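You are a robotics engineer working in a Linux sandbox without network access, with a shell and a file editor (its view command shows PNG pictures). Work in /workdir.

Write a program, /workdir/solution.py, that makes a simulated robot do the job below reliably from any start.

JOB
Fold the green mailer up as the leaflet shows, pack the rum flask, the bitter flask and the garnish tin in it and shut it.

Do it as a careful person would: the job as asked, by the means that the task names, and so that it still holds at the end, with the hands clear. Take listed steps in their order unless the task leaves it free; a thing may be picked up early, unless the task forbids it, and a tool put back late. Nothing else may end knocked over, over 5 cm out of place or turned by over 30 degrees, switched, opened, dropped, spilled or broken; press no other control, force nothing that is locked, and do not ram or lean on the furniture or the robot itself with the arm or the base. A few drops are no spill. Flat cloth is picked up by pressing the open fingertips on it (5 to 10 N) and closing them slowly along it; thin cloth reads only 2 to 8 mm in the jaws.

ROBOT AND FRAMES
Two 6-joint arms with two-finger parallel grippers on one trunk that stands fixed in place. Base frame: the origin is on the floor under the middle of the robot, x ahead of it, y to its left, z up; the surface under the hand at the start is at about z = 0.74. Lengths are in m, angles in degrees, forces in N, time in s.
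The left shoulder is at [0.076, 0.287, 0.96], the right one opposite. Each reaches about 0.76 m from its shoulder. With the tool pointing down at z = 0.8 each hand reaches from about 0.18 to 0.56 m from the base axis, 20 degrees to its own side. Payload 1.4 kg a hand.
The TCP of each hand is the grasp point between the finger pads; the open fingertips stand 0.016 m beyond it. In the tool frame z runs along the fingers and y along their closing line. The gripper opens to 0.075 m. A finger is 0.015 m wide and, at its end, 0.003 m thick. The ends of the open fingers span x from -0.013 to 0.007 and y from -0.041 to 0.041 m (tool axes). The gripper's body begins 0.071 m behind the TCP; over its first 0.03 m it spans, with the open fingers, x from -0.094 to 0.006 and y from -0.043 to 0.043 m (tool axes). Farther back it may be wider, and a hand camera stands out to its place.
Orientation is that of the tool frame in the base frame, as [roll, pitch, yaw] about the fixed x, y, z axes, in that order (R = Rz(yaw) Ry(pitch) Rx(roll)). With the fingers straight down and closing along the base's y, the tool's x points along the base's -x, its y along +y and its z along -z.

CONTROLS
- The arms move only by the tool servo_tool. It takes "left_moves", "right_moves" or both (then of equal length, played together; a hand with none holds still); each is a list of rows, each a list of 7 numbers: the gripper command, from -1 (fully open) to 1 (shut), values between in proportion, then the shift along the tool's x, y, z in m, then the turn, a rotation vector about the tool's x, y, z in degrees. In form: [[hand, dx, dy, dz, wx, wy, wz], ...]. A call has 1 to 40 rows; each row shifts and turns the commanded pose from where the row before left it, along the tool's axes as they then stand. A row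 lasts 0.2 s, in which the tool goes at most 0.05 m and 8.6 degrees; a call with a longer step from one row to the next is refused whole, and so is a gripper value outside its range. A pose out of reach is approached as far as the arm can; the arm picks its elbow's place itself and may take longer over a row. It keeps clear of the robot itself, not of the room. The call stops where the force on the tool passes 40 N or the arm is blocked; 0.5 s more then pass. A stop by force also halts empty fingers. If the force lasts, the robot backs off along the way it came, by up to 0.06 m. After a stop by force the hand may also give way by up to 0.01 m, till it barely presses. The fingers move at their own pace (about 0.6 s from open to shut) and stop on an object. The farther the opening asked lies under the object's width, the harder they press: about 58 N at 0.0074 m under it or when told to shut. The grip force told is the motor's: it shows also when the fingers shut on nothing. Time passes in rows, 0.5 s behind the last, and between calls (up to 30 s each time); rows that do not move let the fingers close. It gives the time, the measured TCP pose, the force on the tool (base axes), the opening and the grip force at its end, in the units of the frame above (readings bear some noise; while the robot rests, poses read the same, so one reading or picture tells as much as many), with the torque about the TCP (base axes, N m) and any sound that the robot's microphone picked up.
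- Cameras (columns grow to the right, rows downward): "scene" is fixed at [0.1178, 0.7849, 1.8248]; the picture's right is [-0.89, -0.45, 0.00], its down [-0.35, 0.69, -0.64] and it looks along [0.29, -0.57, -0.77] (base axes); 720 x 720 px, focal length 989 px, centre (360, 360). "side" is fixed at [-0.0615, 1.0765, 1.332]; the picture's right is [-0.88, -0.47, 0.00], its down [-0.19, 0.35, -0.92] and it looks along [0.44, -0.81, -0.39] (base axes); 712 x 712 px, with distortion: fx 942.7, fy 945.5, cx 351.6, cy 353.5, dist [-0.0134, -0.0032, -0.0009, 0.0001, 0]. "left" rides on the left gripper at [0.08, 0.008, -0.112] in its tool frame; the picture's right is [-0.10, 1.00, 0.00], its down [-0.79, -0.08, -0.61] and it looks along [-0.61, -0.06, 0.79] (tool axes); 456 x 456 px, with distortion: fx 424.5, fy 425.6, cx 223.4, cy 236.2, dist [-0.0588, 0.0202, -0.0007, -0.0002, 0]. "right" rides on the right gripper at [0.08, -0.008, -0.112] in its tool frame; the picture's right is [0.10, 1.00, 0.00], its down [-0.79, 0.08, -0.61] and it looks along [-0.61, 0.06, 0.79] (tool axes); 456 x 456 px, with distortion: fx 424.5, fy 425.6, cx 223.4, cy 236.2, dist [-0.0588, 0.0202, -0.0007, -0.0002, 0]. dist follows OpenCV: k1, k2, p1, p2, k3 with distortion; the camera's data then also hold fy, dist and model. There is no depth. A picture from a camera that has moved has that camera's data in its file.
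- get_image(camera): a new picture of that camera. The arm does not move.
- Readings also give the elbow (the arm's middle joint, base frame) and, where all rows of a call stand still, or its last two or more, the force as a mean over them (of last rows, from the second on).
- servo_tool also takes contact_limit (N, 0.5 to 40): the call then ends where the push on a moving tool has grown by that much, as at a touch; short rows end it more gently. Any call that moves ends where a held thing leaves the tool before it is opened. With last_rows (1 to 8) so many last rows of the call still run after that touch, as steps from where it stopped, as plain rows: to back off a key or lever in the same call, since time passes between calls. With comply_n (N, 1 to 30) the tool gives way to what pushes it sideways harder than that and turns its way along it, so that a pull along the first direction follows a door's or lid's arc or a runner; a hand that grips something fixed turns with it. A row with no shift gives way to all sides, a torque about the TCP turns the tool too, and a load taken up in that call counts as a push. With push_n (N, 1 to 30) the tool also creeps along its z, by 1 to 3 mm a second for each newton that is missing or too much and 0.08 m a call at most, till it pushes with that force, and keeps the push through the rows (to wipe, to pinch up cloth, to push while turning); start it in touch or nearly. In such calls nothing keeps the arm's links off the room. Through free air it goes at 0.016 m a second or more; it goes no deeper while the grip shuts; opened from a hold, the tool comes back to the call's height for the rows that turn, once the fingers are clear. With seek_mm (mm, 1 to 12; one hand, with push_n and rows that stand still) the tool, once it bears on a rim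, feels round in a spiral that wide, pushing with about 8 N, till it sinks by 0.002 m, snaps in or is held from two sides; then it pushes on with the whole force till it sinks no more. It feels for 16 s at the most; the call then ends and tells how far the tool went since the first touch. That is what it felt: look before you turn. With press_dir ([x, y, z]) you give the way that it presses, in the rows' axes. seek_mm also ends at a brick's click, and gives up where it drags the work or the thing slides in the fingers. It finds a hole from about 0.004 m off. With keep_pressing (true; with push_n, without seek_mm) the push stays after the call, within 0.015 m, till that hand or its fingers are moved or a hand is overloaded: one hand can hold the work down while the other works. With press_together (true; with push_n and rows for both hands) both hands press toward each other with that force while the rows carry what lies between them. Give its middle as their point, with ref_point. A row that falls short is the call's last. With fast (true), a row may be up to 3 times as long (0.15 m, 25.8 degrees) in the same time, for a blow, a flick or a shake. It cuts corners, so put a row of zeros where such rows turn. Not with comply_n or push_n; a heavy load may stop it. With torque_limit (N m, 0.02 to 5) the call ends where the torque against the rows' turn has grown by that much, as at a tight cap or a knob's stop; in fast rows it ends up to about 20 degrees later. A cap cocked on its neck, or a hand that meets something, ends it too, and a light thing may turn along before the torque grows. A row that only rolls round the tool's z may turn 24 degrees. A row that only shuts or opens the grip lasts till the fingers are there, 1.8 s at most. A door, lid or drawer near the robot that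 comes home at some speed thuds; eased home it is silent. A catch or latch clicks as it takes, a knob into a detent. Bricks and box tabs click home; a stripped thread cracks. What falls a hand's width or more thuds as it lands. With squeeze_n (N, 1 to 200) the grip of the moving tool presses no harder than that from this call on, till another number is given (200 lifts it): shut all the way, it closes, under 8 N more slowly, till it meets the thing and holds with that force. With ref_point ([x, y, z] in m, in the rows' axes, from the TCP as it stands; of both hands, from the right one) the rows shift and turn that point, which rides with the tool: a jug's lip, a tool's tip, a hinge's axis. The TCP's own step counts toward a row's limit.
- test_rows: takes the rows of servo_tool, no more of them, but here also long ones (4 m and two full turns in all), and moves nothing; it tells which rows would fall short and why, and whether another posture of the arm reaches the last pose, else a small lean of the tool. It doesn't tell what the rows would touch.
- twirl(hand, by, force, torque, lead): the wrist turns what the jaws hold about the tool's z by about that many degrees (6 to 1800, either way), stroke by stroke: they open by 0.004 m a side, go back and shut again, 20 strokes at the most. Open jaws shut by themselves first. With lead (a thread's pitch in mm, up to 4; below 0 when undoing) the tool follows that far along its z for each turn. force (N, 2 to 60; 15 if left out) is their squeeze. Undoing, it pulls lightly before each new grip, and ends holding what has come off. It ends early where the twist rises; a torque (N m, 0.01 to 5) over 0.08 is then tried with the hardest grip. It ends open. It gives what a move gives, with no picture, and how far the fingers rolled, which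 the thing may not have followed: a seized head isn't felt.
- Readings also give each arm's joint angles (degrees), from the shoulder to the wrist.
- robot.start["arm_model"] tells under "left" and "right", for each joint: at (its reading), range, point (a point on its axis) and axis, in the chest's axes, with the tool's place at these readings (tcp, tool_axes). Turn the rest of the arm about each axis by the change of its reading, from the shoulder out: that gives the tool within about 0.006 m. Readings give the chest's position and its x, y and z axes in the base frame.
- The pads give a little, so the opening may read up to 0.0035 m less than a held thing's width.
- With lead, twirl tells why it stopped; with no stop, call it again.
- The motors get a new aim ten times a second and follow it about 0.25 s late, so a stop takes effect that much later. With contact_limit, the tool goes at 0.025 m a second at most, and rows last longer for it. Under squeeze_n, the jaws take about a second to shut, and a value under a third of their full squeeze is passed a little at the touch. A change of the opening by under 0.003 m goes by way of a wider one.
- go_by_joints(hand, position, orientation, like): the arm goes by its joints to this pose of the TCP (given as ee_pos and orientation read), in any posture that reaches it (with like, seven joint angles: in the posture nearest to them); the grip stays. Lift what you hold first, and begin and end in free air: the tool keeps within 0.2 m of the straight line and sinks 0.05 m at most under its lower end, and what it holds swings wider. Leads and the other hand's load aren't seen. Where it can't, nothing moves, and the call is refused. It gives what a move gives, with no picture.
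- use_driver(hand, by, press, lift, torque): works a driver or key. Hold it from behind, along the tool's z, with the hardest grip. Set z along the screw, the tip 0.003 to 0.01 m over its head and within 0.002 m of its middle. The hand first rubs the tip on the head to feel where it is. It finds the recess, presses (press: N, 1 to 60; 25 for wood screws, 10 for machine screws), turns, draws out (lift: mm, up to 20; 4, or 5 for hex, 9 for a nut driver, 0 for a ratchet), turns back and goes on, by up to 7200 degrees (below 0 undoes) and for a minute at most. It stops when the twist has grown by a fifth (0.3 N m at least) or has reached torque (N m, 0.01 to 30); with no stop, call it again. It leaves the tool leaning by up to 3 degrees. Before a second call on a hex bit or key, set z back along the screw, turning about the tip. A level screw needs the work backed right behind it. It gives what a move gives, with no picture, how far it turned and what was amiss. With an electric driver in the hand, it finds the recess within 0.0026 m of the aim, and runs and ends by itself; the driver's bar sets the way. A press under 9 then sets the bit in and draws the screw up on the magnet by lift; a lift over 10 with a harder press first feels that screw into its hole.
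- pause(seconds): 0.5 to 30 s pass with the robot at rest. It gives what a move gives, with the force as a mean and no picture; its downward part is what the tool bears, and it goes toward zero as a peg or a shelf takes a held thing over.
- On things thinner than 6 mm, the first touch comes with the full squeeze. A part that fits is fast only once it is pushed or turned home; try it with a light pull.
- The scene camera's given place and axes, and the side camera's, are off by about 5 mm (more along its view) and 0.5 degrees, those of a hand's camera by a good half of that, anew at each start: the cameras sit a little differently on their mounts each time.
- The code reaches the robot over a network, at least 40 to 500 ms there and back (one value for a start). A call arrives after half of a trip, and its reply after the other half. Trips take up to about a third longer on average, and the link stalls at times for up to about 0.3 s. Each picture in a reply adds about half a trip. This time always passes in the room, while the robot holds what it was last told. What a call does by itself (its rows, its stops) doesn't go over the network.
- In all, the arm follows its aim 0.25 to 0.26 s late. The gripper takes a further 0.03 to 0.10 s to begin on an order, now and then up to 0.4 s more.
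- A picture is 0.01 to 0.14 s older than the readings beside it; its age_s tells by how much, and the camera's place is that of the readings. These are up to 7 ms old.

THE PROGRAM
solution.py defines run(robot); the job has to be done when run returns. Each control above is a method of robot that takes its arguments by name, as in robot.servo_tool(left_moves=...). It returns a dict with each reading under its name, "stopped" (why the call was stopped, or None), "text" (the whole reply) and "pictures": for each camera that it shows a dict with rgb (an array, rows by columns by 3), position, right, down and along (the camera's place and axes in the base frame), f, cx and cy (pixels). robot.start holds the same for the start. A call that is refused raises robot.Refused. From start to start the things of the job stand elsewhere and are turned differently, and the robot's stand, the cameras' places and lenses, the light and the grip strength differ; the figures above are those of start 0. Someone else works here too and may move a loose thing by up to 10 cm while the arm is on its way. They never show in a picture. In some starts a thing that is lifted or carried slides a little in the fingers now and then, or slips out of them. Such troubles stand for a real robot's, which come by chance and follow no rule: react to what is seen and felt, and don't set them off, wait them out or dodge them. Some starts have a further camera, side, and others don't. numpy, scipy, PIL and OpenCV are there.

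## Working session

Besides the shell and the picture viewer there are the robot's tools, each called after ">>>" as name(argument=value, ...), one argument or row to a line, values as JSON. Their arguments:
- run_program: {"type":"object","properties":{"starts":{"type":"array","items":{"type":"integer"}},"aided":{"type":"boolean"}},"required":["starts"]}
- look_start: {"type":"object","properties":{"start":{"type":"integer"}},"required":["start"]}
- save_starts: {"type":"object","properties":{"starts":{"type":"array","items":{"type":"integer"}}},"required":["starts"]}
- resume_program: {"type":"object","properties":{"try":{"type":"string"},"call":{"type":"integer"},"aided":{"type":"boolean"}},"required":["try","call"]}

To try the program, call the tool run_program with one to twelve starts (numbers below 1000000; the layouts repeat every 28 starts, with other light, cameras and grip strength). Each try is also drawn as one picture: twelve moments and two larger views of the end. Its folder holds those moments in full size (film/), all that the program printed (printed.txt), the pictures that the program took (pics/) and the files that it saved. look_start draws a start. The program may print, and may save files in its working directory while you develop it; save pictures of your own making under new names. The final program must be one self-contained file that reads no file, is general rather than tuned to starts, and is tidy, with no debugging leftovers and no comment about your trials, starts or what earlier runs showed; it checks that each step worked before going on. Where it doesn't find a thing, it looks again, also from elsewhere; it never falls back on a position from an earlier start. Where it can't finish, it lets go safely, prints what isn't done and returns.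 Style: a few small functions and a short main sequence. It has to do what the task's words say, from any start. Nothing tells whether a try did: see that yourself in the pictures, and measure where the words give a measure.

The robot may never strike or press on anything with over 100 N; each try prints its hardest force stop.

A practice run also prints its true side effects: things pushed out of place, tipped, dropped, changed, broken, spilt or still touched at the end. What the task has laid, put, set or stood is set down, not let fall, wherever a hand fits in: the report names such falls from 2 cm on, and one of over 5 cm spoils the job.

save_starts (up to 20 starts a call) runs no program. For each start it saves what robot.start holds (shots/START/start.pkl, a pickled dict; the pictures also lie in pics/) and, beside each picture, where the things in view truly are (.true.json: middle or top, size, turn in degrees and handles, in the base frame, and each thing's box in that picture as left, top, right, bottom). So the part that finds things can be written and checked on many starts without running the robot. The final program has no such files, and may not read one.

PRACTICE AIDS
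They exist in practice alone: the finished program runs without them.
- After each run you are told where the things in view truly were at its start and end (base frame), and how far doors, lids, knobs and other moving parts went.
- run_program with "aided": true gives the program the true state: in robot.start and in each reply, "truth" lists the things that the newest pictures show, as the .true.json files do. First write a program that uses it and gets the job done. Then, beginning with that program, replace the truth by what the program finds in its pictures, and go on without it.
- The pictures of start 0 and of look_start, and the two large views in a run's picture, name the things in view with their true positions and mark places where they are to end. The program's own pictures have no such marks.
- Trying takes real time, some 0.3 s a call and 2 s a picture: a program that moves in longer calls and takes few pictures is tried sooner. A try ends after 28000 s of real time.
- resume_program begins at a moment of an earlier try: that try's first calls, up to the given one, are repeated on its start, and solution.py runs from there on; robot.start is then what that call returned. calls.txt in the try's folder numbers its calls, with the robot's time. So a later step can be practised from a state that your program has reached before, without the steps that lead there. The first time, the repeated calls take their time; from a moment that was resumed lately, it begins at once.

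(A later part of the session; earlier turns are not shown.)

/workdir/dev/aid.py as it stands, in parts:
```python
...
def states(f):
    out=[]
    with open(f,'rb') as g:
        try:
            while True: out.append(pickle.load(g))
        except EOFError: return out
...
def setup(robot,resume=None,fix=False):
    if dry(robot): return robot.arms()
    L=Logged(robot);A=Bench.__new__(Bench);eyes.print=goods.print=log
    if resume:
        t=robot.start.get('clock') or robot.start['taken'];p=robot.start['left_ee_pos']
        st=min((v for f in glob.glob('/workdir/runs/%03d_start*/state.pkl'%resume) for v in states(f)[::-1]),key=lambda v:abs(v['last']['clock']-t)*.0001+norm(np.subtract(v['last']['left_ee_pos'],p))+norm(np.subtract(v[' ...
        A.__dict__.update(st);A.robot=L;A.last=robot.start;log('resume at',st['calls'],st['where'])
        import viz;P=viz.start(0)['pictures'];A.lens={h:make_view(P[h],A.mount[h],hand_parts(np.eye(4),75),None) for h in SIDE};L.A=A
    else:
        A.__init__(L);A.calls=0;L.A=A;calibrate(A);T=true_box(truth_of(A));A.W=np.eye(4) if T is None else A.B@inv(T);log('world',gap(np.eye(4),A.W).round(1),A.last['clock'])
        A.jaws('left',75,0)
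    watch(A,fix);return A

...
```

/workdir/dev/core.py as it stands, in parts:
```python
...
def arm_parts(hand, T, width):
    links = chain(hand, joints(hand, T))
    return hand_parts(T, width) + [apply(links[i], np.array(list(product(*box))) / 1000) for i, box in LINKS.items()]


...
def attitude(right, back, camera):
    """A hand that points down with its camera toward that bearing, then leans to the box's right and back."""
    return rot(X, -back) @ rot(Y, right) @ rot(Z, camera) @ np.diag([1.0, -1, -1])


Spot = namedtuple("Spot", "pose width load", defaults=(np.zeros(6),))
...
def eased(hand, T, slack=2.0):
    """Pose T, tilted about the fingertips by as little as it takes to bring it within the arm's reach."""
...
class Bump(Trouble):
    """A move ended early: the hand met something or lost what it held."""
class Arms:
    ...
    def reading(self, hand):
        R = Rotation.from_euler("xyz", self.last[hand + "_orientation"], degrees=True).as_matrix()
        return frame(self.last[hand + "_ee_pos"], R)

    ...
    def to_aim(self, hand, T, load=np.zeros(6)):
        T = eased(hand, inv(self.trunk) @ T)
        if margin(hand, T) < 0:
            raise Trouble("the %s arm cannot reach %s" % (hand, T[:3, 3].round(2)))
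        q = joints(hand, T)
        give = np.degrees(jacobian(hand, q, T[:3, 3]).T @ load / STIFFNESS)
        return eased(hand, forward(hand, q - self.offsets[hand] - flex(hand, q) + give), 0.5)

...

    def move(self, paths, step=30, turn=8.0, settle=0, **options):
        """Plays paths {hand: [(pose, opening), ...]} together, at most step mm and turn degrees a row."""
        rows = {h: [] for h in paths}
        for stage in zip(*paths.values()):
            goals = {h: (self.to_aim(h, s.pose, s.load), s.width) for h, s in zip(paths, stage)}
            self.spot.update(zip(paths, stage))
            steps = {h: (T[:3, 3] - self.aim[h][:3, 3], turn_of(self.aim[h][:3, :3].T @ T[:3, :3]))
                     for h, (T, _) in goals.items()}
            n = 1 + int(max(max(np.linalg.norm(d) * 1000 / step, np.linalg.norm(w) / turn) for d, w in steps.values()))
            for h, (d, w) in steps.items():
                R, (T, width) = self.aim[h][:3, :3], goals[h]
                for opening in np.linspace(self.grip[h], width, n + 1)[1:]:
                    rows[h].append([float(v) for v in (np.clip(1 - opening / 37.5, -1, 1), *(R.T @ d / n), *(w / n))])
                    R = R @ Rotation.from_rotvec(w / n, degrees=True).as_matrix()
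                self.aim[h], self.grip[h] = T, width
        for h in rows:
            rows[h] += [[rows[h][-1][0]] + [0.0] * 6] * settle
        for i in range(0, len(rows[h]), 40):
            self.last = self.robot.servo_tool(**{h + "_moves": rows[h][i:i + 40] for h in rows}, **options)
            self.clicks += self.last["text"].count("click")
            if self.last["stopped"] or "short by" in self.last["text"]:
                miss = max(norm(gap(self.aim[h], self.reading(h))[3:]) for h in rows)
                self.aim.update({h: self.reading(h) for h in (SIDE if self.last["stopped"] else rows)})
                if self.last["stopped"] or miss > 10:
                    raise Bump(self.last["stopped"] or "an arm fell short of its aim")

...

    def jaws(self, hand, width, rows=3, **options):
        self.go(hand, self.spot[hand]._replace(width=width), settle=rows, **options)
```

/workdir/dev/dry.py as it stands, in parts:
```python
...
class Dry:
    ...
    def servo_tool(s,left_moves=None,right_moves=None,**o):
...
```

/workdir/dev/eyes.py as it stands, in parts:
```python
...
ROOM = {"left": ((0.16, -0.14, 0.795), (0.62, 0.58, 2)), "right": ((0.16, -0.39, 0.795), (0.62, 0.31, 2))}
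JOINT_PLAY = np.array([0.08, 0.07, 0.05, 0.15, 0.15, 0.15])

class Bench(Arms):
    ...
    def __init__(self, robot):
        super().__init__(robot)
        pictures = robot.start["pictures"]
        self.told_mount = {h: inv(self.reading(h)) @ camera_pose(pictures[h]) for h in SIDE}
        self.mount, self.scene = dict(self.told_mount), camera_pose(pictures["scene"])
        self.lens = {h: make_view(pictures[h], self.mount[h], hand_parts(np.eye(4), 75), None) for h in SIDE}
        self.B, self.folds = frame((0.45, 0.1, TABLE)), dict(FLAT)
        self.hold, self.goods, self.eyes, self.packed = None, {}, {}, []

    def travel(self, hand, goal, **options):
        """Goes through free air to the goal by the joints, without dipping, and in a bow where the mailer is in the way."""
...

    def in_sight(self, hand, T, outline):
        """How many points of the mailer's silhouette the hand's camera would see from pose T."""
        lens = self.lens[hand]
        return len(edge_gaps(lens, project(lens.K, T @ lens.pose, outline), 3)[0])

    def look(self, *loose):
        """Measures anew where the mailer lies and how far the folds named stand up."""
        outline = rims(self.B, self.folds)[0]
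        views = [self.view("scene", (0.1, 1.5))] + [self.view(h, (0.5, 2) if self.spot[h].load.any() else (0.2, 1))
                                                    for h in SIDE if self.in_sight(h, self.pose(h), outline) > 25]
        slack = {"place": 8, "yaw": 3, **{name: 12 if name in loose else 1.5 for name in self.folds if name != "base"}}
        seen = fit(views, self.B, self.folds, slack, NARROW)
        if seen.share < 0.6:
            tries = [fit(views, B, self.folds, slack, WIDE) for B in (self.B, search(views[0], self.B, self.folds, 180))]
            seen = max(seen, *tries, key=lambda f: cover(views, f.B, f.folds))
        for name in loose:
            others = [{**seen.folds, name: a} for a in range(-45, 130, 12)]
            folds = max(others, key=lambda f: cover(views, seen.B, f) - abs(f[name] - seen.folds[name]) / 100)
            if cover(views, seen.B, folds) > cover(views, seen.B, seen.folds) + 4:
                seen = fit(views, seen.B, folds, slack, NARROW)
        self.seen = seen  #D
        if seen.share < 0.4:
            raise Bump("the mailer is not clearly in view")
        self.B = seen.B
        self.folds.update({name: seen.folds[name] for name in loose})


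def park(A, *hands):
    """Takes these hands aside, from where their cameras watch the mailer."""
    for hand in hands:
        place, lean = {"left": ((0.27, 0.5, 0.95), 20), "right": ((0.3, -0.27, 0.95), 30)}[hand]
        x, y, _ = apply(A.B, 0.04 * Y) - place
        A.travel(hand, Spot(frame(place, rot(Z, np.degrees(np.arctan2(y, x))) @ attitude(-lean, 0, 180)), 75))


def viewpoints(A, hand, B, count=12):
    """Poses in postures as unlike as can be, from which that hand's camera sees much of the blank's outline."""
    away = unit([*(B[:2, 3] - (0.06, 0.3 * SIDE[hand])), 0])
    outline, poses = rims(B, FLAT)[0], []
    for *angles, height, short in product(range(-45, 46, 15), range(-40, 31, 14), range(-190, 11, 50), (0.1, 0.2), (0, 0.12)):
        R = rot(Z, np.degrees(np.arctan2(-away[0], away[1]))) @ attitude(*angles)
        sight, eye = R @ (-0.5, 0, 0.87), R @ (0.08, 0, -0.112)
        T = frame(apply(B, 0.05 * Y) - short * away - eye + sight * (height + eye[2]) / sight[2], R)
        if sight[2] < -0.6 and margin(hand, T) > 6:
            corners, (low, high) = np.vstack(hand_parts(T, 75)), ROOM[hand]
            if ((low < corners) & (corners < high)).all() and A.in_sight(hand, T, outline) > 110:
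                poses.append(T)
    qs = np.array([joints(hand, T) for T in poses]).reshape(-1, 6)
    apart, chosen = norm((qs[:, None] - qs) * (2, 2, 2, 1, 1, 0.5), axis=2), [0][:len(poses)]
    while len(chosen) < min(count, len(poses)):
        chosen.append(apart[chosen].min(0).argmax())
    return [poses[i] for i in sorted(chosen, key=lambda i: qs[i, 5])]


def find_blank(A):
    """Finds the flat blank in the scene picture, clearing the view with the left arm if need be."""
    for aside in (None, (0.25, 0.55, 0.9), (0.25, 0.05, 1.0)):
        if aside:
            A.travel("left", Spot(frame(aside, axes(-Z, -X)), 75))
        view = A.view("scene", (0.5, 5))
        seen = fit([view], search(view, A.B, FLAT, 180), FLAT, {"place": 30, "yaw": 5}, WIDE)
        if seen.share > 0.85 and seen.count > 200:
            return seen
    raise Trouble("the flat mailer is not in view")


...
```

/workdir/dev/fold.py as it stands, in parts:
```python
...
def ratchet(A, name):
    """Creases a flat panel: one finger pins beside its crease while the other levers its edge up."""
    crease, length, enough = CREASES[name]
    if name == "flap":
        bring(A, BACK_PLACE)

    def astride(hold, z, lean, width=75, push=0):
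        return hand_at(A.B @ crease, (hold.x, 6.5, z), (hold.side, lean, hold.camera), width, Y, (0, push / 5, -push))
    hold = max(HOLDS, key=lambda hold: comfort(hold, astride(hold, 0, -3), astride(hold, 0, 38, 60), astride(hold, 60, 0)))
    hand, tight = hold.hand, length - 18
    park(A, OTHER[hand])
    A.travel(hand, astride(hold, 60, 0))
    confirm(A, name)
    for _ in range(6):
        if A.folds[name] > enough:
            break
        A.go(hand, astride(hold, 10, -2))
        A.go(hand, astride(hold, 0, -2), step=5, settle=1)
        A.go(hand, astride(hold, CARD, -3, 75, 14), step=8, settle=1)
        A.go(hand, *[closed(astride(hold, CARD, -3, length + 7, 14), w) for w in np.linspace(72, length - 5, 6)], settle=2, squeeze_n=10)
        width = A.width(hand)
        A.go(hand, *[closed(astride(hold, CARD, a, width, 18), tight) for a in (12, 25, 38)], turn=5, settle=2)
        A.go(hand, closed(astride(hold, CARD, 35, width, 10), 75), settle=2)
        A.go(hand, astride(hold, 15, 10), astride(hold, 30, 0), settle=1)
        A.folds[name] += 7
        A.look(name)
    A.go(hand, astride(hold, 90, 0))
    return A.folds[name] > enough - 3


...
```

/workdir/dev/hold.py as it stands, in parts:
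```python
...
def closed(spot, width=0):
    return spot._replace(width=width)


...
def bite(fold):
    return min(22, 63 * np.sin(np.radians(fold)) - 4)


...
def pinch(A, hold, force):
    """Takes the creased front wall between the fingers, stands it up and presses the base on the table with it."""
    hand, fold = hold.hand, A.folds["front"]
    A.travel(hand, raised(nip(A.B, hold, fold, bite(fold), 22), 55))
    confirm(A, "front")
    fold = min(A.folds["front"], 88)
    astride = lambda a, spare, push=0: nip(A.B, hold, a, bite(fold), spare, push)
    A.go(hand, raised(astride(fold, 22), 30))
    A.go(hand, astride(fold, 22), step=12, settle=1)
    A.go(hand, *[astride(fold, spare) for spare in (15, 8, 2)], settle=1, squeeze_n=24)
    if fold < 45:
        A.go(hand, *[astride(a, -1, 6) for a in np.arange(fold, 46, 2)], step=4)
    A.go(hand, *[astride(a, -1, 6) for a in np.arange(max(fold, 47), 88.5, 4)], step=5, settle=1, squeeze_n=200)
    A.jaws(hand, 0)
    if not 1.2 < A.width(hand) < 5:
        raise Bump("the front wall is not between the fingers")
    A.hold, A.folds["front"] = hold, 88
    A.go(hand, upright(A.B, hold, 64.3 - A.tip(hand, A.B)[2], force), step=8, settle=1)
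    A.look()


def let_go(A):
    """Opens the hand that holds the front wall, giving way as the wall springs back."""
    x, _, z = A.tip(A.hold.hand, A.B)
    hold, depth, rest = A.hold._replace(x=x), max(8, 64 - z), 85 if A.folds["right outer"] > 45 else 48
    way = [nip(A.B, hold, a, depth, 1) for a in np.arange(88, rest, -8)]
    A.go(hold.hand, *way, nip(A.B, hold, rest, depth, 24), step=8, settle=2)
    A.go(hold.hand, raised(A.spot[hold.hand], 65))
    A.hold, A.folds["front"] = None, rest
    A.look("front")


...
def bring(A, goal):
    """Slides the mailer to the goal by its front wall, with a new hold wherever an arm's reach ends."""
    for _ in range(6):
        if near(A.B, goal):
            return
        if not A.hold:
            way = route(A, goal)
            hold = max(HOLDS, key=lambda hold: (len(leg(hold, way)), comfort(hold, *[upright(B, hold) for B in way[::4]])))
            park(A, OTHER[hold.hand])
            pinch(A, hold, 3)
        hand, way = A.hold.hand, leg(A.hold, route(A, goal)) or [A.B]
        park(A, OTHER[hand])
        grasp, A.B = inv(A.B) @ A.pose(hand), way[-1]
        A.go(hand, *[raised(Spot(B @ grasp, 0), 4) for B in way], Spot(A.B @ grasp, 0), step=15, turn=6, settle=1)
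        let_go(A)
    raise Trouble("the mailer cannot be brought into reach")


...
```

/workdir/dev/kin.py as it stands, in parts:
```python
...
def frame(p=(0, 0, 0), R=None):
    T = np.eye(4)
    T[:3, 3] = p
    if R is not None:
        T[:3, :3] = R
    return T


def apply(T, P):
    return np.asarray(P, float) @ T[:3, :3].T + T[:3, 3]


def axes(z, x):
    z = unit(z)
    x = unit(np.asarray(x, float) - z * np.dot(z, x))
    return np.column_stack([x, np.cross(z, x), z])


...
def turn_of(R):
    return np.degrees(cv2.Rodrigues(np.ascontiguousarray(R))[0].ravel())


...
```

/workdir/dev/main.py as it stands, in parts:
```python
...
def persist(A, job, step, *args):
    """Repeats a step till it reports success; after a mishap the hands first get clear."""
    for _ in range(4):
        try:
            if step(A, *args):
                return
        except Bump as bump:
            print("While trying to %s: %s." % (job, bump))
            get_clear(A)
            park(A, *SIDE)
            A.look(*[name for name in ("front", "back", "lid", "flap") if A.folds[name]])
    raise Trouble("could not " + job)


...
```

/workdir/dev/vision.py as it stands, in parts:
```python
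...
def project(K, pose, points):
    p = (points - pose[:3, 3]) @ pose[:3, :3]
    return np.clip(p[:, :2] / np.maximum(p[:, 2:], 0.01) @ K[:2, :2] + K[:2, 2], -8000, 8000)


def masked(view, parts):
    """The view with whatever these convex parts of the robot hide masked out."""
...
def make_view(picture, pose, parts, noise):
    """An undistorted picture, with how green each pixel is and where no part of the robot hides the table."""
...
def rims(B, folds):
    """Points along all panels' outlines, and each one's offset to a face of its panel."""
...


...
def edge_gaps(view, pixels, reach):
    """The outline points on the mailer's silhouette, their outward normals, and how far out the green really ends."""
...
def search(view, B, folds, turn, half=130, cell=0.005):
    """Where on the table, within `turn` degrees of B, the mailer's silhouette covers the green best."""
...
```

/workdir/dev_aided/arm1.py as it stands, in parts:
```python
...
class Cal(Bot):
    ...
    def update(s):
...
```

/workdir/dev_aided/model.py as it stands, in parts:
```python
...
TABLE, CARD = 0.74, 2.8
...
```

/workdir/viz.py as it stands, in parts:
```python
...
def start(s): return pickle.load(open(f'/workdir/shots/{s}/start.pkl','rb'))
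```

```bash
cd /workdir; grep -n "\.move(" dev/{core,eyes,hold,fold,pack,main,aid,dry}.py; python3 - <<'E'
c=open('dev/core.py').read()
i=c.index('    def move(self');j=c.index('    def jaws(self')
c=c[:i]+'''    def rows_to(self, hand, spot, step, turn):
        """The rows of a straight move to the spot, at most step mm and turn degrees each."""
        T, R = self.to_aim(hand, spot.pose, spot.load), self.aim[hand][:3, :3]
        d, w = T[:3, 3] - self.aim[hand][:3, 3], turn_of(R.T @ T[:3, :3])
        n, rows = 1 + int(max(norm(d) * 1000 / step, norm(w) / turn)), []
        for opening in np.linspace(self.grip[hand], spot.width, n + 1)[1:]:
            rows.append([float(v) for v in (np.clip(1 - opening / 37.5, -1, 1), *(R.T @ d / n), *(w / n))])
            R = R @ Rotation.from_rotvec(w / n, degrees=True).as_matrix()
        self.aim[hand], self.grip[hand], self.spot[hand] = T, spot.width, spot
        return rows

    def go(self, hand, *spots, step=30, turn=8.0, settle=0, **options):
        """Takes the hand through the spots and rests for `settle` rows. Card may slide in fingers that are not shut."""
        shut = self.grip[hand] == 0 and not any(spot.width for spot in spots)
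        rows = [(k, row) for k, spot in enumerate(spots) for row in self.rows_to(hand, spot, step, turn)]
        rows += [(len(spots) - 1, rows[-1][1][:1] + [0.0] * 6)] * settle
        for i in range(0, len(rows), 40):
            self.last = self.robot.servo_tool(**{hand + "_moves": [row for _, row in rows[i:i + 40]]}, **options)
            self.clicks += self.last["text"].count("click")
            stopped = self.last["stopped"]
            if stopped:
                number = re.search(r"row (\\d+)", stopped)
                k, row = rows[min(i + int(number[1]) - 1, len(rows) - 1) if number else i]
                self.aim, self.grip[hand] = {h: self.reading(h) for h in SIDE}, (1 - row[0]) * 37.5
                if shut or "left the tool" not in stopped:
                    raise Bump(stopped)
                return self.go(hand, *spots[k:], step=step, turn=turn, settle=settle, **options)
            if "short by" in self.last["text"]:
                miss, self.aim[hand] = norm(gap(self.aim[hand], self.reading(hand))[3:]), self.reading(hand)
                if miss > 10:
                    raise Bump("an arm fell short of its aim")

'''+c[j:]
c='import re\n'+c
open('dev/core.py','w').write(c)
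e=open('dev/eyes.py').read()
e=e.replace('''        self.B, self.folds = frame((0.45''','''        self.lens["scene"] = make_view(pictures["scene"], self.scene, [], None)
        self.B, self.folds = frame((0.45''')
e=e.replace('''        lens = self.lens[hand]
        return len(edge_gaps(lens, project(lens.K, T @ lens.pose, outline), 3)[0])
''','''        return in_sight(self.lens[hand]._replace(pose=T @ self.mount[hand]), outline)
''').replace('def in_sight(self','def sees(self').replace('self.in_sight(','self.sees(').replace('A.in_sight(','A.sees(')
i=e.index('def park(');j=e.index('def viewpoints(')
e=e[:i]+'''def park(A, *hands):
    """Takes these hands aside, to where their cameras and the scene camera together see most of the mailer."""
    def aside(hand, bearing, radius, lean):
        place = (0.06, 0.3 * SIDE[hand], 0.94) + radius * rot(Z, bearing) @ X
        x, y, _ = apply(A.B, 0.04 * Y) - place
        heading = np.clip(np.degrees(np.arctan2(y, x)), bearing - 112, bearing + 112)
        return eased(hand, frame(place, rot(Z, heading) @ attitude(-lean, 0, 180)), 4)
    outline = rims(A.B, A.folds)[0]
    for hand in hands:
        T = max((aside(hand, *numbers) for numbers in PARKS[hand]),
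                key=lambda T: A.sees(hand, T, outline) + 1.3 * in_sight(masked(A.lens["scene"], arm_parts(hand, T, 75)), outline))
        if norm(gap(T, A.spot[hand].pose)) > 8:
            A.travel(hand, Spot(T, 75))


'''+e[j:]
e=e.replace('JOINT_PLAY =','PARKS = {"left": [(bearing, 0.27, 20) for bearing in (45, 60, 75, 90)], "right": [(7, 0.24, 30)]}\nJOINT_PLAY =')
e=e.replace('''    for aside in (None, (0.25, 0.55, 0.9), (0.25, 0.05, 1.0)):
        if aside:
            A.travel("left", Spot(frame(aside, axes(-Z, -X)), 75))
''','''    for bearing in (None, 90, -50):
        if bearing:
            A.travel("left", Spot(frame((0.06, 0.3, 0.97), rot(Z, bearing)) @ frame(0.27 * X, attitude(0, 0, 180)), 75))
''').replace('''seen.count > 200:
''','''seen.count > 200:
            A.B = seen.B
''')
open('dev/eyes.py','w').write(e)
a=open('dev/aid.py').read()
a=a.replace("for h in SIDE};L.A=A","for h in SIDE};L.A=A\n        P=viz.start(int(ff[ff.index('start')+5:].split('/')[0])%28)['pictures'];A.lens['scene']=make_view(P['scene'],A.scene,[],None)")
a=a.replace("st=min((v for f in glob.glob('/workdir/runs/%03d_start*/state.pkl'%resume) for v in states(f)[::-1]),","st=min((v|{'file':f} for f in glob.glob('/workdir/runs/%03d_start*/state.pkl'%resume) for v in states(f)[::-1]),")
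a=a.replace("        A.__dict__.update(st);","        ff=st.pop('file');A.__dict__.update(st);")
open('dev/aid.py','w').write(a)
h=open('dev/hold.py').read()
h=h.replace('''    if fold < 45:
        A.go(hand, *[astride(a, -1, 6) for a in np.arange(fold, 46, 2)], step=4)
    A.go(hand, *[astride(a, -1, 6) for a in np.arange(max(fold, 47), 88.5, 4)], step=5, settle=1, squeeze_n=200)
''','''    if fold < 56:
        A.go(hand, *[astride(a, -1, 8) for a in np.arange(fold, 58, 2)], step=4)
    A.go(hand, *[astride(a, -1, 8) for a in np.arange(max(fold, 60), 88.5, 4)], step=4, settle=1, squeeze_n=200)
''').replace("return min(22, 63 * np.sin(np.radians(fold)) - 4)","return min(26, 63 * np.sin(np.radians(fold)) - 4)")
open('dev/hold.py','w').write(h)
f=open('dev/fold.py').read()
f=f.replace('''    for _ in range(6):
        if A.folds[name] > enough:''','''    for lean in (-5, -3) * 4:
        if A.folds[name] > enough:''').replace('astride(hold, CARD, -3, 75, 14)','astride(hold, CARD, lean, 75, 14)').replace('astride(hold, CARD, -3, length + 7, 14)','astride(hold, CARD, lean, length + 7, 14)').replace('turn=5, settle=2)\n        A.go(hand, closed(astride(hold, CARD, 35','settle=2)\n        A.go(hand, closed(astride(hold, CARD, 35')
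open('dev/fold.py','w').write(f)
m=open('dev/main.py').read()
m=m.replace('for _ in range(4):','for _ in range(5):')
open('dev/main.py','w').write(m)
E
grep -n "in_sight\|\.lens" dev/{lk,dry,aid}.py | cut -c1-150; (python3 dev/dry.py 26 19 > /tmp/a.txt & python3 dev/dry.py 2 6 > /tmp/b.txt; wait); cat /tmp/a.txt /tmp/b.txt
```

```text
dev/core.py:147:        self.move({hand: spots}, **options)
dev/aid.py:88:        import viz;P=viz.start(0)['pictures'];A.lens={h:make_view(P[h],A.mount[h],hand_parts(np.eye(4),75),None) for h in SIDE};L.A=A
dev/aid.py:89:        P=viz.start(int(ff[ff.index('start')+5:].split('/')[0])%28)['pictures'];A.lens['scene']=make_view(P['scene'],A.scene,[],None)
== 26 299 calls 717 s l-35/0/180 l-35/0/180 l-35/0/180
   raise_back:59 ltable:1
   raise_back:60 ltable:1
   overbend_back:103 ease:-2
   fold_ear:121T ease:1 | ease:-5
   fold_ear:122 ease:-2 | ease:-4
   fold_ear:123 ease:2
   reach_behind_lid:84<stand_back:136T ease:2
   fold_wing:203 ease:-2
   crease_flap:227 ease:-1
== 19 308 calls 775 s l-35/0/180 l-35/0/180 l-35/0/180 pull b 43 pull r 143
   fold_wing:208T ltrunk:-3
== 2 298 calls 731 s l-35/-10/180 l-35/0/180 l-35/0/180
   raise_back:59 ltable:1
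   raise_back:60 ltable:1
   overbend_back:103 ease:-2
   fold_ear:121T ease:1 | ease:-5
   fold_ear:122 ease:-2 | ease:-4
   fold_ear:123 ease:2
   reach_behind_lid:84<stand_back:136T ease:2
   fold_wing:203 ease:-2
   fold_wing:208T ltrunk:-11
   crease_flap:227 ease:-1
== 6 298 calls 710 s l-35/0/180 l-35/0/180 l-35/0/180
```

>>> run_program(
  starts=[26,1,0,6,19],
  aided=true,
)

```text
start 26: the program ran to its end; ended at 1342 s after 648 calls; force stops 0; side effects: none; picture: runs/063_start26/film.png
truly, at the start (base frame, m): green mailer middle [0.434, 0.072, 0.741], turned -97.0 degrees; rum flask middle [0.603, -0.36, 0.76], turned 101.0 degrees; green mailer inside top [0.437, 0.071, 0.743], turned -97.0 degrees; bitter flask middle [0.585, -0.27, 0.76], turned 97.0 degrees; garnish tin middle [0.567, -0.18, 0.759], turned 104.0 degrees; green mailer front wall middle [0.346, 0.082, 0.741], turned to 0.0 degrees (shut 90.0, open 0.0); green mailer right front ear middle [0.334, -0.038, 0.741], turned to -0.0 degrees (shut 90.0, open 0.0); green mailer left front ear middle [0.361, 0.201, 0.741], turned to -0.0 degrees (shut 90.0, open 0.0); green mailer right outer wall middle [0.419, -0.058, 0.741], turned to -0.0 degrees (shut 90.0, open 0.0); green mailer right wall top middle [0.415, -0.092, 0.741], turned to 0.0 degrees (shut 90.0, open 0.0); green mailer right inner wall middle [0.411, -0.126, 0.741], turned to 0.0 degrees (shut 90.0, open 0.0); green mailer left outer wall middle [0.448, 0.201, 0.741], turned to -0.0 degrees (shut 90.0, open 0.0); green mailer back wall middle [0.521, 0.062, 0.741], turned to -0.0 degrees (shut 90.0, open 0.0); green mailer right back ear middle [0.506, -0.057, 0.741], turned to 0.0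 degrees (shut 90.0, open 0.0); green mailer left wall top middle [0.452, 0.235, 0.741], turned to 0.0 degrees (shut 90.0, open 0.0); green mailer left inner wall middle [0.456, 0.269, 0.741], turned to 0.0 degrees (shut 90.0, open 0.0)
truly, at the end (base frame, m): green mailer middle [0.388, 0.159, 0.741], turned -61.0 degrees; rum flask middle [0.366, 0.215, 0.753], turned 117.0 degrees; green mailer inside top [0.392, 0.161, 0.743], turned -61.0 degrees; bitter flask middle [0.424, 0.111, 0.753], turned 122.0 degrees; garnish tin middle [0.391, 0.16, 0.752], turned 119.0 degrees; green mailer left wall top middle [0.341, 0.242, 0.805], turned to 81.0 degrees (shut 90.0, open 0.0); green mailer left outer wall middle [0.34, 0.245, 0.773], turned to 89.6 degrees (shut 90.0, open 0.0); green mailer left back ear middle [0.368, 0.257, 0.771], turned to 89.5 degrees (shut 90.0, open 0.0); green mailer left inner wall middle [0.343, 0.239, 0.775], turned to 98.3 degrees (shut 90.0, open 0.0); green mailer left lid wing middle [0.346, 0.235, 0.779], turned to 91.6 degrees (shut 90.0, open 0.0); green mailer left front ear middle [0.311, 0.225, 0.774], turned to 89.5 degrees (shut 90.0, open 0.0); goods board middle [0.585, -0.27, 0.745], turned 11.0 degrees; green mailer right front ear middle [0.405, 0.059, 0.774], turned to 89.5 degrees (shut 90.0, open 0.0); green mailer lid middle [0.388, 0.159, 0.802], turned to 91.0 degrees (shut 90.0, open 0.0); green mailer right wall top middle [0.435, 0.076, 0.804], turned to 91.0 degrees (shut 90.0, open 0.0); green mailer back wall middle [0.437, 0.187, 0.773], turned to 91.2 degrees (shut 90.0, open 0.0)
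truly, parts that move: green mailer front wall turns from 90 (shut) to 0 (open) degrees: 0 at the start, 0 to 89.9 on the way, 84.3 at the end; green mailer right front ear turns from 90 (shut) to 0 (open) degrees: -0 at the start, -0 to 161.7 on the way, 89.5 at the end; green mailer left front ear turns from 90 (shut) to 0 (open) degrees: -0 at the start, -1.5 to 159.1 on the way, 89.5 at the end; green mailer right outer wall turns from 90 (shut) to 0 (open) degrees: -0 at the start, -0.2 to 90.5 on the way, 89.5 at the end; green mailer right wall top turns from 90 (shut) to 0 (open) degrees: 0 at the start, 0 to 98.5 on the way, 91 at the end; green mailer right inner wall turns from 90 (shut) to 0 (open) degrees: 0 at the start, 0 to 108.2 on the way, 88.3 at the end; green mailer left outer wall turns from 90 (shut) to 0 (open) degrees: -0 at the start, -0.1 to 90.4 on the way, 89.6 at the end; green mailer back wall turns from 90 (shut) to 0 (open) degrees: -0 at the start, -0.1 to 156.3 on the way, 91.2 at the end
While trying to pack the goods: stopped in row 4 (right hand): the held thing left the tool; the commanded pose is now the measured one.

start 1: the program ran to its end; ended at 688 s after 276 calls; force stops 0; side effects: gift box front is still touched; picture: runs/063_start1/film.png
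truly, at the start (base frame, m): green mailer middle [0.439, 0.292, 0.741], turned -46.0 degrees; rum flask middle [0.405, -0.092, 0.76], turned -15.0 degrees; green mailer inside top [0.442, 0.294, 0.743], turned -46.0 degrees; bitter flask middle [0.494, -0.116, 0.76], turned -19.0 degrees; garnish tin middle [0.583, -0.141, 0.759], turned -12.0 degrees; green mailer front wall middle [0.376, 0.231, 0.741], turned to 0.0 degrees (shut 90.0, open 0.0); green mailer left front ear middle [0.294, 0.318, 0.741], turned to -0.0 degrees (shut 90.0, open 0.0); green mailer right front ear middle [0.46, 0.145, 0.741], turned to -0.0 degrees (shut 90.0, open 0.0); green mailer left outer wall middle [0.349, 0.385, 0.741], turned to -0.0 degrees (shut 90.0, open 0.0); green mailer right outer wall middle [0.529, 0.198, 0.741], turned to -0.0 degrees (shut 90.0, open 0.0); green mailer left wall top middle [0.325, 0.411, 0.741], turned to 0.0 degrees (shut 90.0, open 0.0); green mailer back wall middle [0.503, 0.353, 0.741], turned to -0.0 degrees (shut 90.0, open 0.0); green mailer right wall top middle [0.554, 0.173, 0.741], turned to 0.0 degrees (shut 90.0, open 0.0); green mailer left inner wall middle [0.301, 0.435, 0.741], turned to 0.0 degrees (shut 90.0, open 0.0); green mailer left back ear middle [0.419, 0.438, 0.741], turned to 0.0 degrees (shut 90.0, open 0.0); green mailer right inner wall middle [0.577, 0.148, 0.741], turned to 0.0 degrees (shut 90.0, open 0.0)
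truly, at the end (base frame, m): green mailer middle [0.431, 0.288, 0.742], turned -92.0 degrees; rum flask middle [0.405, -0.092, 0.76], turned -15.0 degrees; green mailer inside top [0.435, 0.288, 0.744], turned -92.0 degrees; bitter flask middle [0.494, -0.116, 0.76], turned -19.0 degrees; garnish tin middle [0.583, -0.141, 0.759], turned -12.0 degrees; green mailer front wall middle [0.374, 0.29, 0.774], turned to 88.2 degrees (shut 90.0, open 0.0); green mailer left front ear middle [0.379, 0.41, 0.773], turned to 0.1 degrees (shut 90.0, open 0.0); green mailer left outer wall middle [0.436, 0.418, 0.742], turned to 0.0 degrees (shut 90.0, open 0.0); green mailer back wall middle [0.492, 0.285, 0.773], turned to 81.9 degrees (shut 90.0, open 0.0); green mailer left wall top middle [0.438, 0.452, 0.742], turned to 0.6 degrees (shut 90.0, open 0.0); green mailer left back ear middle [0.51, 0.4, 0.769], turned to -33.1 degrees (shut 90.0, open 0.0); green mailer lid middle [0.505, 0.285, 0.858], turned to 0.4 degrees (shut 90.0, open 0.0); green mailer left lid wing middle [0.51, 0.395, 0.858], turned to 0.2 degrees (shut 90.0, open 0.0); green mailer left inner wall middle [0.439, 0.487, 0.743], turned to -0.0 degrees (shut 90.0, open 0.0); green mailer right front ear middle [0.369, 0.17, 0.773], turned to 0.0 degrees (shut 90.0, open 0.0); green mailer right outer wall middle [0.426, 0.158, 0.742], turned to 0.1 degrees (shut 90.0, open 0.0)
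truly, parts that move: green mailer front wall turns from 90 (shut) to 0 (open) degrees: 0 at the start, 0 to 88.6 on the way, 88.2 at the end; green mailer left front ear turns from 90 (shut) to 0 (open) degrees: -0 at the start, -0 to 0.1 on the way, 0.1 at the end; green mailer right front ear turns from 90 (shut) to 0 (open) degrees: -0 at the start, -0 to -0 on the way, 0 at the end; green mailer left outer wall turns from 90 (shut) to 0 (open) degrees: -0 at the start, -0.1 to 0.4 on the way, 0 at the end; green mailer right outer wall turns from 90 (shut) to 0 (open) degrees: -0 at the start, -0 to 0.7 on the way, 0.1 at the end; green mailer left wall top turns from 90 (shut) to 0 (open) degrees: 0 at the start, 0 to 0.9 on the way, 0.6 at the end; green mailer back wall turns from 90 (shut) to 0 (open) degrees: -0 at the start, -0.1 to 156.8 on the way, 81.9 at the end; green mailer right wall top turns from 90 (shut) to 0 (open) degrees: 0 at the start, 0 to 0.2 on the way, 0.2 at the end
TROUBLE 6 could not fold the right back ear in

start 0: the program ran to its end; ended at 733 s after 326 calls; force stops 0; side effects: gift box front is still touched; picture: runs/063_start0/film.png
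truly, at the start (base frame, m): green mailer middle [0.439, 0.19, 0.741], turned -125.0 degrees; rum flask middle [0.498, -0.172, 0.76], turned 4.0 degrees; green mailer inside top [0.442, 0.188, 0.743], turned -125.0 degrees; bitter flask middle [0.59, -0.165, 0.76], turned 0.0 degrees; garnish tin middle [0.682, -0.159, 0.759], turned 7.0 degrees; green mailer right inner wall middle [0.326, 0.027, 0.741], turned to 0.0 degrees (shut 90.0, open 0.0); green mailer right front ear middle [0.299, 0.141, 0.741], turned to -0.0 degrees (shut 90.0, open 0.0); green mailer right wall top middle [0.345, 0.055, 0.741], turned to 0.0 degrees (shut 90.0, open 0.0); green mailer right back ear middle [0.442, 0.043, 0.741], turned to 0.0 degrees (shut 90.0, open 0.0); green mailer right outer wall middle [0.365, 0.084, 0.741], turned to -0.0 degrees (shut 90.0, open 0.0); green mailer right lid wing middle [0.52, 0.0, 0.741], turned to 0.0 degrees (shut 90.0, open 0.0); goods board middle [0.59, -0.165, 0.745], turned -86.0 degrees; green mailer front wall middle [0.367, 0.24, 0.741], turned to 0.0 degrees (shut 90.0, open 0.0); green mailer back wall middle [0.511, 0.14, 0.741], turned to -0.0 degrees (shut 90.0, open 0.0); green mailer lid middle [0.582, 0.091, 0.741], turned to -0.0 degrees (shut 90.0, open 0.0); green mailer left front ear middle [0.436, 0.338, 0.741], turned to -0.0 degrees (shut 90.0, open 0.0)
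truly, at the end (base frame, m): green mailer middle [0.43, 0.229, 0.742], turned -93.0 degrees; rum flask middle [0.498, -0.172, 0.76], turned 4.0 degrees; green mailer inside top [0.434, 0.229, 0.744], turned -93.0 degrees; bitter flask middle [0.59, -0.165, 0.76], turned 0.0 degrees; garnish tin middle [0.682, -0.159, 0.759], turned 7.0 degrees; green mailer front wall middle [0.373, 0.232, 0.774], turned to 87.5 degrees (shut 90.0, open 0.0); green mailer left front ear middle [0.379, 0.352, 0.773], turned to 0.0 degrees (shut 90.0, open 0.0); green mailer left outer wall middle [0.437, 0.359, 0.742], turned to 0.0 degrees (shut 90.0, open 0.0); green mailer left wall top middle [0.439, 0.394, 0.742], turned to 0.6 degrees (shut 90.0, open 0.0); green mailer back wall middle [0.509, 0.225, 0.764], turned to 46.1 degrees (shut 90.0, open 0.0); green mailer left back ear middle [0.516, 0.345, 0.761], turned to -5.3 degrees (shut 90.0, open 0.0); green mailer right front ear middle [0.393, 0.136, 0.774], turned to 88.5 degrees (shut 90.0, open 0.0); green mailer left inner wall middle [0.441, 0.428, 0.743], turned to -0.0 degrees (shut 90.0, open 0.0); green mailer right outer wall middle [0.424, 0.1, 0.742], turned to 0.3 degrees (shut 90.0, open 0.0); green mailer right back ear middle [0.487, 0.119, 0.778], turned to 59.9 degrees (shut 90.0, open 0.0); green mailer lid middle [0.569, 0.222, 0.826], turned to 0.5 degrees (shut 90.0, open 0.0)
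truly, parts that move: green mailer right inner wall turns from 90 (shut) to 0 (open) degrees: 0 at the start, 0 to 0 on the way, -0 at the end; green mailer right front ear turns from 90 (shut) to 0 (open) degrees: -0 at the start, -0 to 159.8 on the way, 88.5 at the end; green mailer right wall top turns from 90 (shut) to 0 (open) degrees: 0 at the start, 0 to 0 on the way, -0 at the end; green mailer right back ear turns from 90 (shut) to 0 (open) degrees: 0 at the start, -57.3 to 99.6 on the way, 59.9 at the end; green mailer right outer wall turns from 90 (shut) to 0 (open) degrees: -0 at the start, -0 to 0.7 on the way, 0.3 at the end; green mailer right lid wing turns from 90 (shut) to 0 (open) degrees: 0 at the start, 0 to 12.9 on the way, 1 at the end; green mailer front wall turns from 90 (shut) to 0 (open) degrees: 0 at the start, 0 to 89.5 on the way, 87.5 at the end; green mailer back wall turns from 90 (shut) to 0 (open) degrees: -0 at the start, -0.1 to 156.6 on the way, 46.1 at the end
TROUBLE 8 could not straighten the back wall

start 6: the program ran to its end; ended at 423 s after 220 calls; force stops 5, the hardest at 40 N; side effects: none; picture: runs/063_start6/film.png
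truly, at the start (base frame, m): green mailer middle [0.396, -0.02, 0.741], turned -69.0 degrees; rum flask middle [0.341, -0.348, 0.76], turned -26.0 degrees; green mailer inside top [0.399, -0.019, 0.743], turned -69.0 degrees; bitter flask middle [0.424, -0.388, 0.76], turned -30.0 degrees; garnish tin middle [0.506, -0.429, 0.759], turned -23.0 degrees; green mailer front wall middle [0.313, -0.051, 0.741], turned to 0.0 degrees (shut 90.0, open 0.0); green mailer left front ear middle [0.272, 0.062, 0.741], turned to -0.0 degrees (shut 90.0, open 0.0); goods board middle [0.424, -0.388, 0.745], turned -116.0 degrees; green mailer left outer wall middle [0.35, 0.101, 0.741], turned to -0.0 degrees (shut 90.0, open 0.0); green mailer right front ear middle [0.357, -0.163, 0.741], turned to -0.0 degrees (shut 90.0, open 0.0); green mailer left wall top middle [0.338, 0.134, 0.741], turned to 0.0 degrees (shut 90.0, open 0.0); green mailer left inner wall middle [0.326, 0.166, 0.741], turned to 0.0 degrees (shut 90.0, open 0.0); green mailer right outer wall middle [0.441, -0.142, 0.741], turned to -0.0 degrees (shut 90.0, open 0.0); green mailer back wall middle [0.478, 0.01, 0.741], turned to -0.0 degrees (shut 90.0, open 0.0); green mailer left back ear middle [0.435, 0.122, 0.741], turned to 0.0 degrees (shut 90.0, open 0.0); green mailer right inner wall middle [0.465, -0.207, 0.741], turned to 0.0 degrees (shut 90.0, open 0.0)
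truly, at the end (base frame, m): green mailer middle [0.433, 0.198, 0.742], turned 1.0 degrees; rum flask middle [0.341, -0.348, 0.76], turned -26.0 degrees; green mailer inside top [0.433, 0.202, 0.743], turned 1.0 degrees; bitter flask middle [0.424, -0.388, 0.76], turned -30.0 degrees; garnish tin middle [0.506, -0.429, 0.759], turned -23.0 degrees; green mailer left lid wing middle [0.32, 0.371, 0.742], turned to 0.3 degrees (shut 90.0, open 0.0); green mailer tuck flap middle [0.429, 0.454, 0.752], turned to 19.5 degrees (shut 90.0, open 0.0); goods board middle [0.424, -0.388, 0.745], turned -116.0 degrees; green mailer lid middle [0.431, 0.373, 0.742], turned to 0.3 degrees (shut 90.0, open 0.0); green mailer left back ear middle [0.312, 0.283, 0.742], turned to 0.2 degrees (shut 90.0, open 0.0); green mailer back wall middle [0.432, 0.286, 0.742], turned to -0.0 degrees (shut 90.0, open 0.0); green mailer left wall top middle [0.268, 0.196, 0.742], turned to -0.0 degrees (shut 90.0, open 0.0); green mailer left inner wall middle [0.234, 0.195, 0.742], turned to 0.0 degrees (shut 90.0, open 0.0); green mailer left outer wall middle [0.303, 0.196, 0.742], turned to 0.0 degrees (shut 90.0, open 0.0); green mailer right lid wing middle [0.541, 0.375, 0.742], turned to 0.2 degrees (shut 90.0, open 0.0); green mailer right back ear middle [0.552, 0.287, 0.742], turned to 0.1 degrees (shut 90.0, open 0.0)
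truly, parts that move: green mailer front wall turns from 90 (shut) to 0 (open) degrees: 0 at the start, 0 to 83.7 on the way, 45.7 at the end; green mailer left front ear turns from 90 (shut) to 0 (open) degrees: -0 at the start, -0 to -0 on the way, 0 at the end; green mailer left outer wall turns from 90 (shut) to 0 (open) degrees: -0 at the start, -0.1 to 0.2 on the way, 0 at the end; green mailer right front ear turns from 90 (shut) to 0 (open) degrees: -0 at the start, -0 to -0 on the way, 0 at the end; green mailer left wall top turns from 90 (shut) to 0 (open) degrees: 0 at the start, 0 to 0 on the way, -0 at the end; green mailer left inner wall turns from 90 (shut) to 0 (open) degrees: 0 at the start, 0 to 0 on the way, 0 at the end; green mailer right outer wall turns from 90 (shut) to 0 (open) degrees: -0 at the start, -0.1 to 0.2 on the way, 0 at the end; green mailer back wall turns from 90 (shut) to 0 (open) degrees: -0 at the start, -0.1 to 4.9 on the way, -0 at the end
While trying to raise the back wall: stopped in row 4 (left hand): the force on the tool passed its limit at 40 N (the readings are from after the stop); the commanded pose is now the measured one.
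While trying to raise the back wall: stopped in row 5 (left hand): the force on the tool passed its limit at 40 N (the readings are from after the stop); the commanded pose is now the measured one.
While trying to raise the back wall: stopped in row 5 (left hand): the force on the tool passed its limit at 40 N (the readings are from after the stop); the commanded pose is now the measured one.
While trying to raise the back wall: stopped in row 5 (left hand): the force on the tool passed its limit at 40 N (the readings are from after the stop); the commanded pose is now the measured one.
While trying to raise the back wall: stopped in row 5 (left hand): the force on the tool passed its limit at 40 N (the readings are from after the stop); the commanded pose is now the measured one.
TROUBLE 4 could not raise the back wall

start 19: the program ran to its end; ended at 817 s after 365 calls; force stops 1, the hardest at 40 N; side effects: gift box front is still touched; picture: runs/063_start19/film.png
truly, at the start (base frame, m): green mailer middle [0.485, 0.241, 0.741], turned -112.0 degrees; rum flask middle [0.752, -0.112, 0.76], turned 179.0 degrees; green mailer inside top [0.489, 0.239, 0.743], turned -112.0 degrees; bitter flask middle [0.66, -0.11, 0.76], turned 175.0 degrees; garnish tin middle [0.568, -0.108, 0.759], turned -178.0 degrees; green mailer right front ear middle [0.36, 0.163, 0.741], turned to -0.0 degrees (shut 90.0, open 0.0); green mailer right wall top middle [0.423, 0.089, 0.741], turned to 0.0 degrees (shut 90.0, open 0.0); green mailer right outer wall middle [0.436, 0.121, 0.741], turned to -0.0 degrees (shut 90.0, open 0.0); green mailer right inner wall middle [0.41, 0.057, 0.741], turned to 0.0 degrees (shut 90.0, open 0.0);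 green mailer front wall middle [0.404, 0.274, 0.741], turned to 0.0 degrees (shut 90.0, open 0.0); green mailer right back ear middle [0.52, 0.097, 0.741], turned to 0.0 degrees (shut 90.0, open 0.0); green mailer back wall middle [0.567, 0.208, 0.741], turned to -0.0 degrees (shut 90.0, open 0.0); green mailer left front ear middle [0.451, 0.385, 0.741], turned to -0.0 degrees (shut 90.0, open 0.0); green mailer right lid wing middle [0.605, 0.073, 0.741], turned to 0.0 degrees (shut 90.0, open 0.0); goods board middle [0.66, -0.11, 0.745], turned 89.0 degrees; green mailer left outer wall middle [0.535, 0.361, 0.741], turned to -0.0 degrees (shut 90.0, open 0.0)
truly, at the end (base frame, m): green mailer middle [0.425, 0.278, 0.742], turned -88.0 degrees; rum flask middle [0.752, -0.112, 0.76], turned 179.0 degrees; green mailer inside top [0.429, 0.279, 0.743], turned -88.0 degrees; bitter flask middle [0.66, -0.11, 0.76], turned 175.0 degrees; garnish tin middle [0.568, -0.108, 0.759], turned -178.0 degrees; green mailer front wall middle [0.368, 0.276, 0.773], turned to 88.2 degrees (shut 90.0, open 0.0); green mailer left front ear middle [0.363, 0.396, 0.772], turned to -0.1 degrees (shut 90.0, open 0.0); green mailer left outer wall middle [0.42, 0.408, 0.742], turned to 0.2 degrees (shut 90.0, open 0.0); green mailer back wall middle [0.487, 0.281, 0.773], turned to 81.3 degrees (shut 90.0, open 0.0); green mailer left wall top middle [0.419, 0.443, 0.742], turned to 0.6 degrees (shut 90.0, open 0.0); green mailer left back ear middle [0.493, 0.398, 0.77], turned to -25.9 degrees (shut 90.0, open 0.0); green mailer lid middle [0.492, 0.281, 0.859], turned to 8.5 degrees (shut 90.0, open 0.0); green mailer left lid wing middle [0.487, 0.391, 0.859], turned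 to 0.2 degrees (shut 90.0, open 0.0); green mailer left inner wall middle [0.418, 0.477, 0.742], turned to 0.3 degrees (shut 90.0, open 0.0); green mailer right front ear middle [0.372, 0.156, 0.772], turned to -1.4 degrees (shut 90.0, open 0.0); green mailer right outer wall middle [0.43, 0.148, 0.742], turned to 0.0 degrees (shut 90.0, open 0.0)
truly, parts that move: green mailer right front ear turns from 90 (shut) to 0 (open) degrees: -0 at the start, -1.5 to 0.1 on the way, -1.4 at the end; green mailer right wall top turns from 90 (shut) to 0 (open) degrees: 0 at the start, -0.1 to 0.3 on the way, 0.3 at the end; green mailer right outer wall turns from 90 (shut) to 0 (open) degrees: -0 at the start, -0.4 to 0.7 on the way, 0 at the end; green mailer right inner wall turns from 90 (shut) to 0 (open) degrees: 0 at the start, 0 to 0.1 on the way, 0.1 at the end; green mailer front wall turns from 90 (shut) to 0 (open) degrees: 0 at the start, 0 to 88.7 on the way, 88.2 at the end; green mailer right back ear turns from 90 (shut) to 0 (open) degrees: 0 at the start, -54.2 to 0.5 on the way, -30.4 at the end; green mailer back wall turns from 90 (shut) to 0 (open) degrees: -0 at the start, -0.2 to 156 on the way, 81.3 at the end; green mailer left front ear turns from 90 (shut) to 0 (open) degrees: -0 at the start, -0.1 to 0.1 on the way, -0.1 at the end
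While trying to fold the right back ear in: stopped in row 6 (right hand): the force on the tool passed its limit at 40 N (the readings are from after the stop); the commanded pose is now the measured one.
TROUBLE 6 could not fold the right back ear in
```

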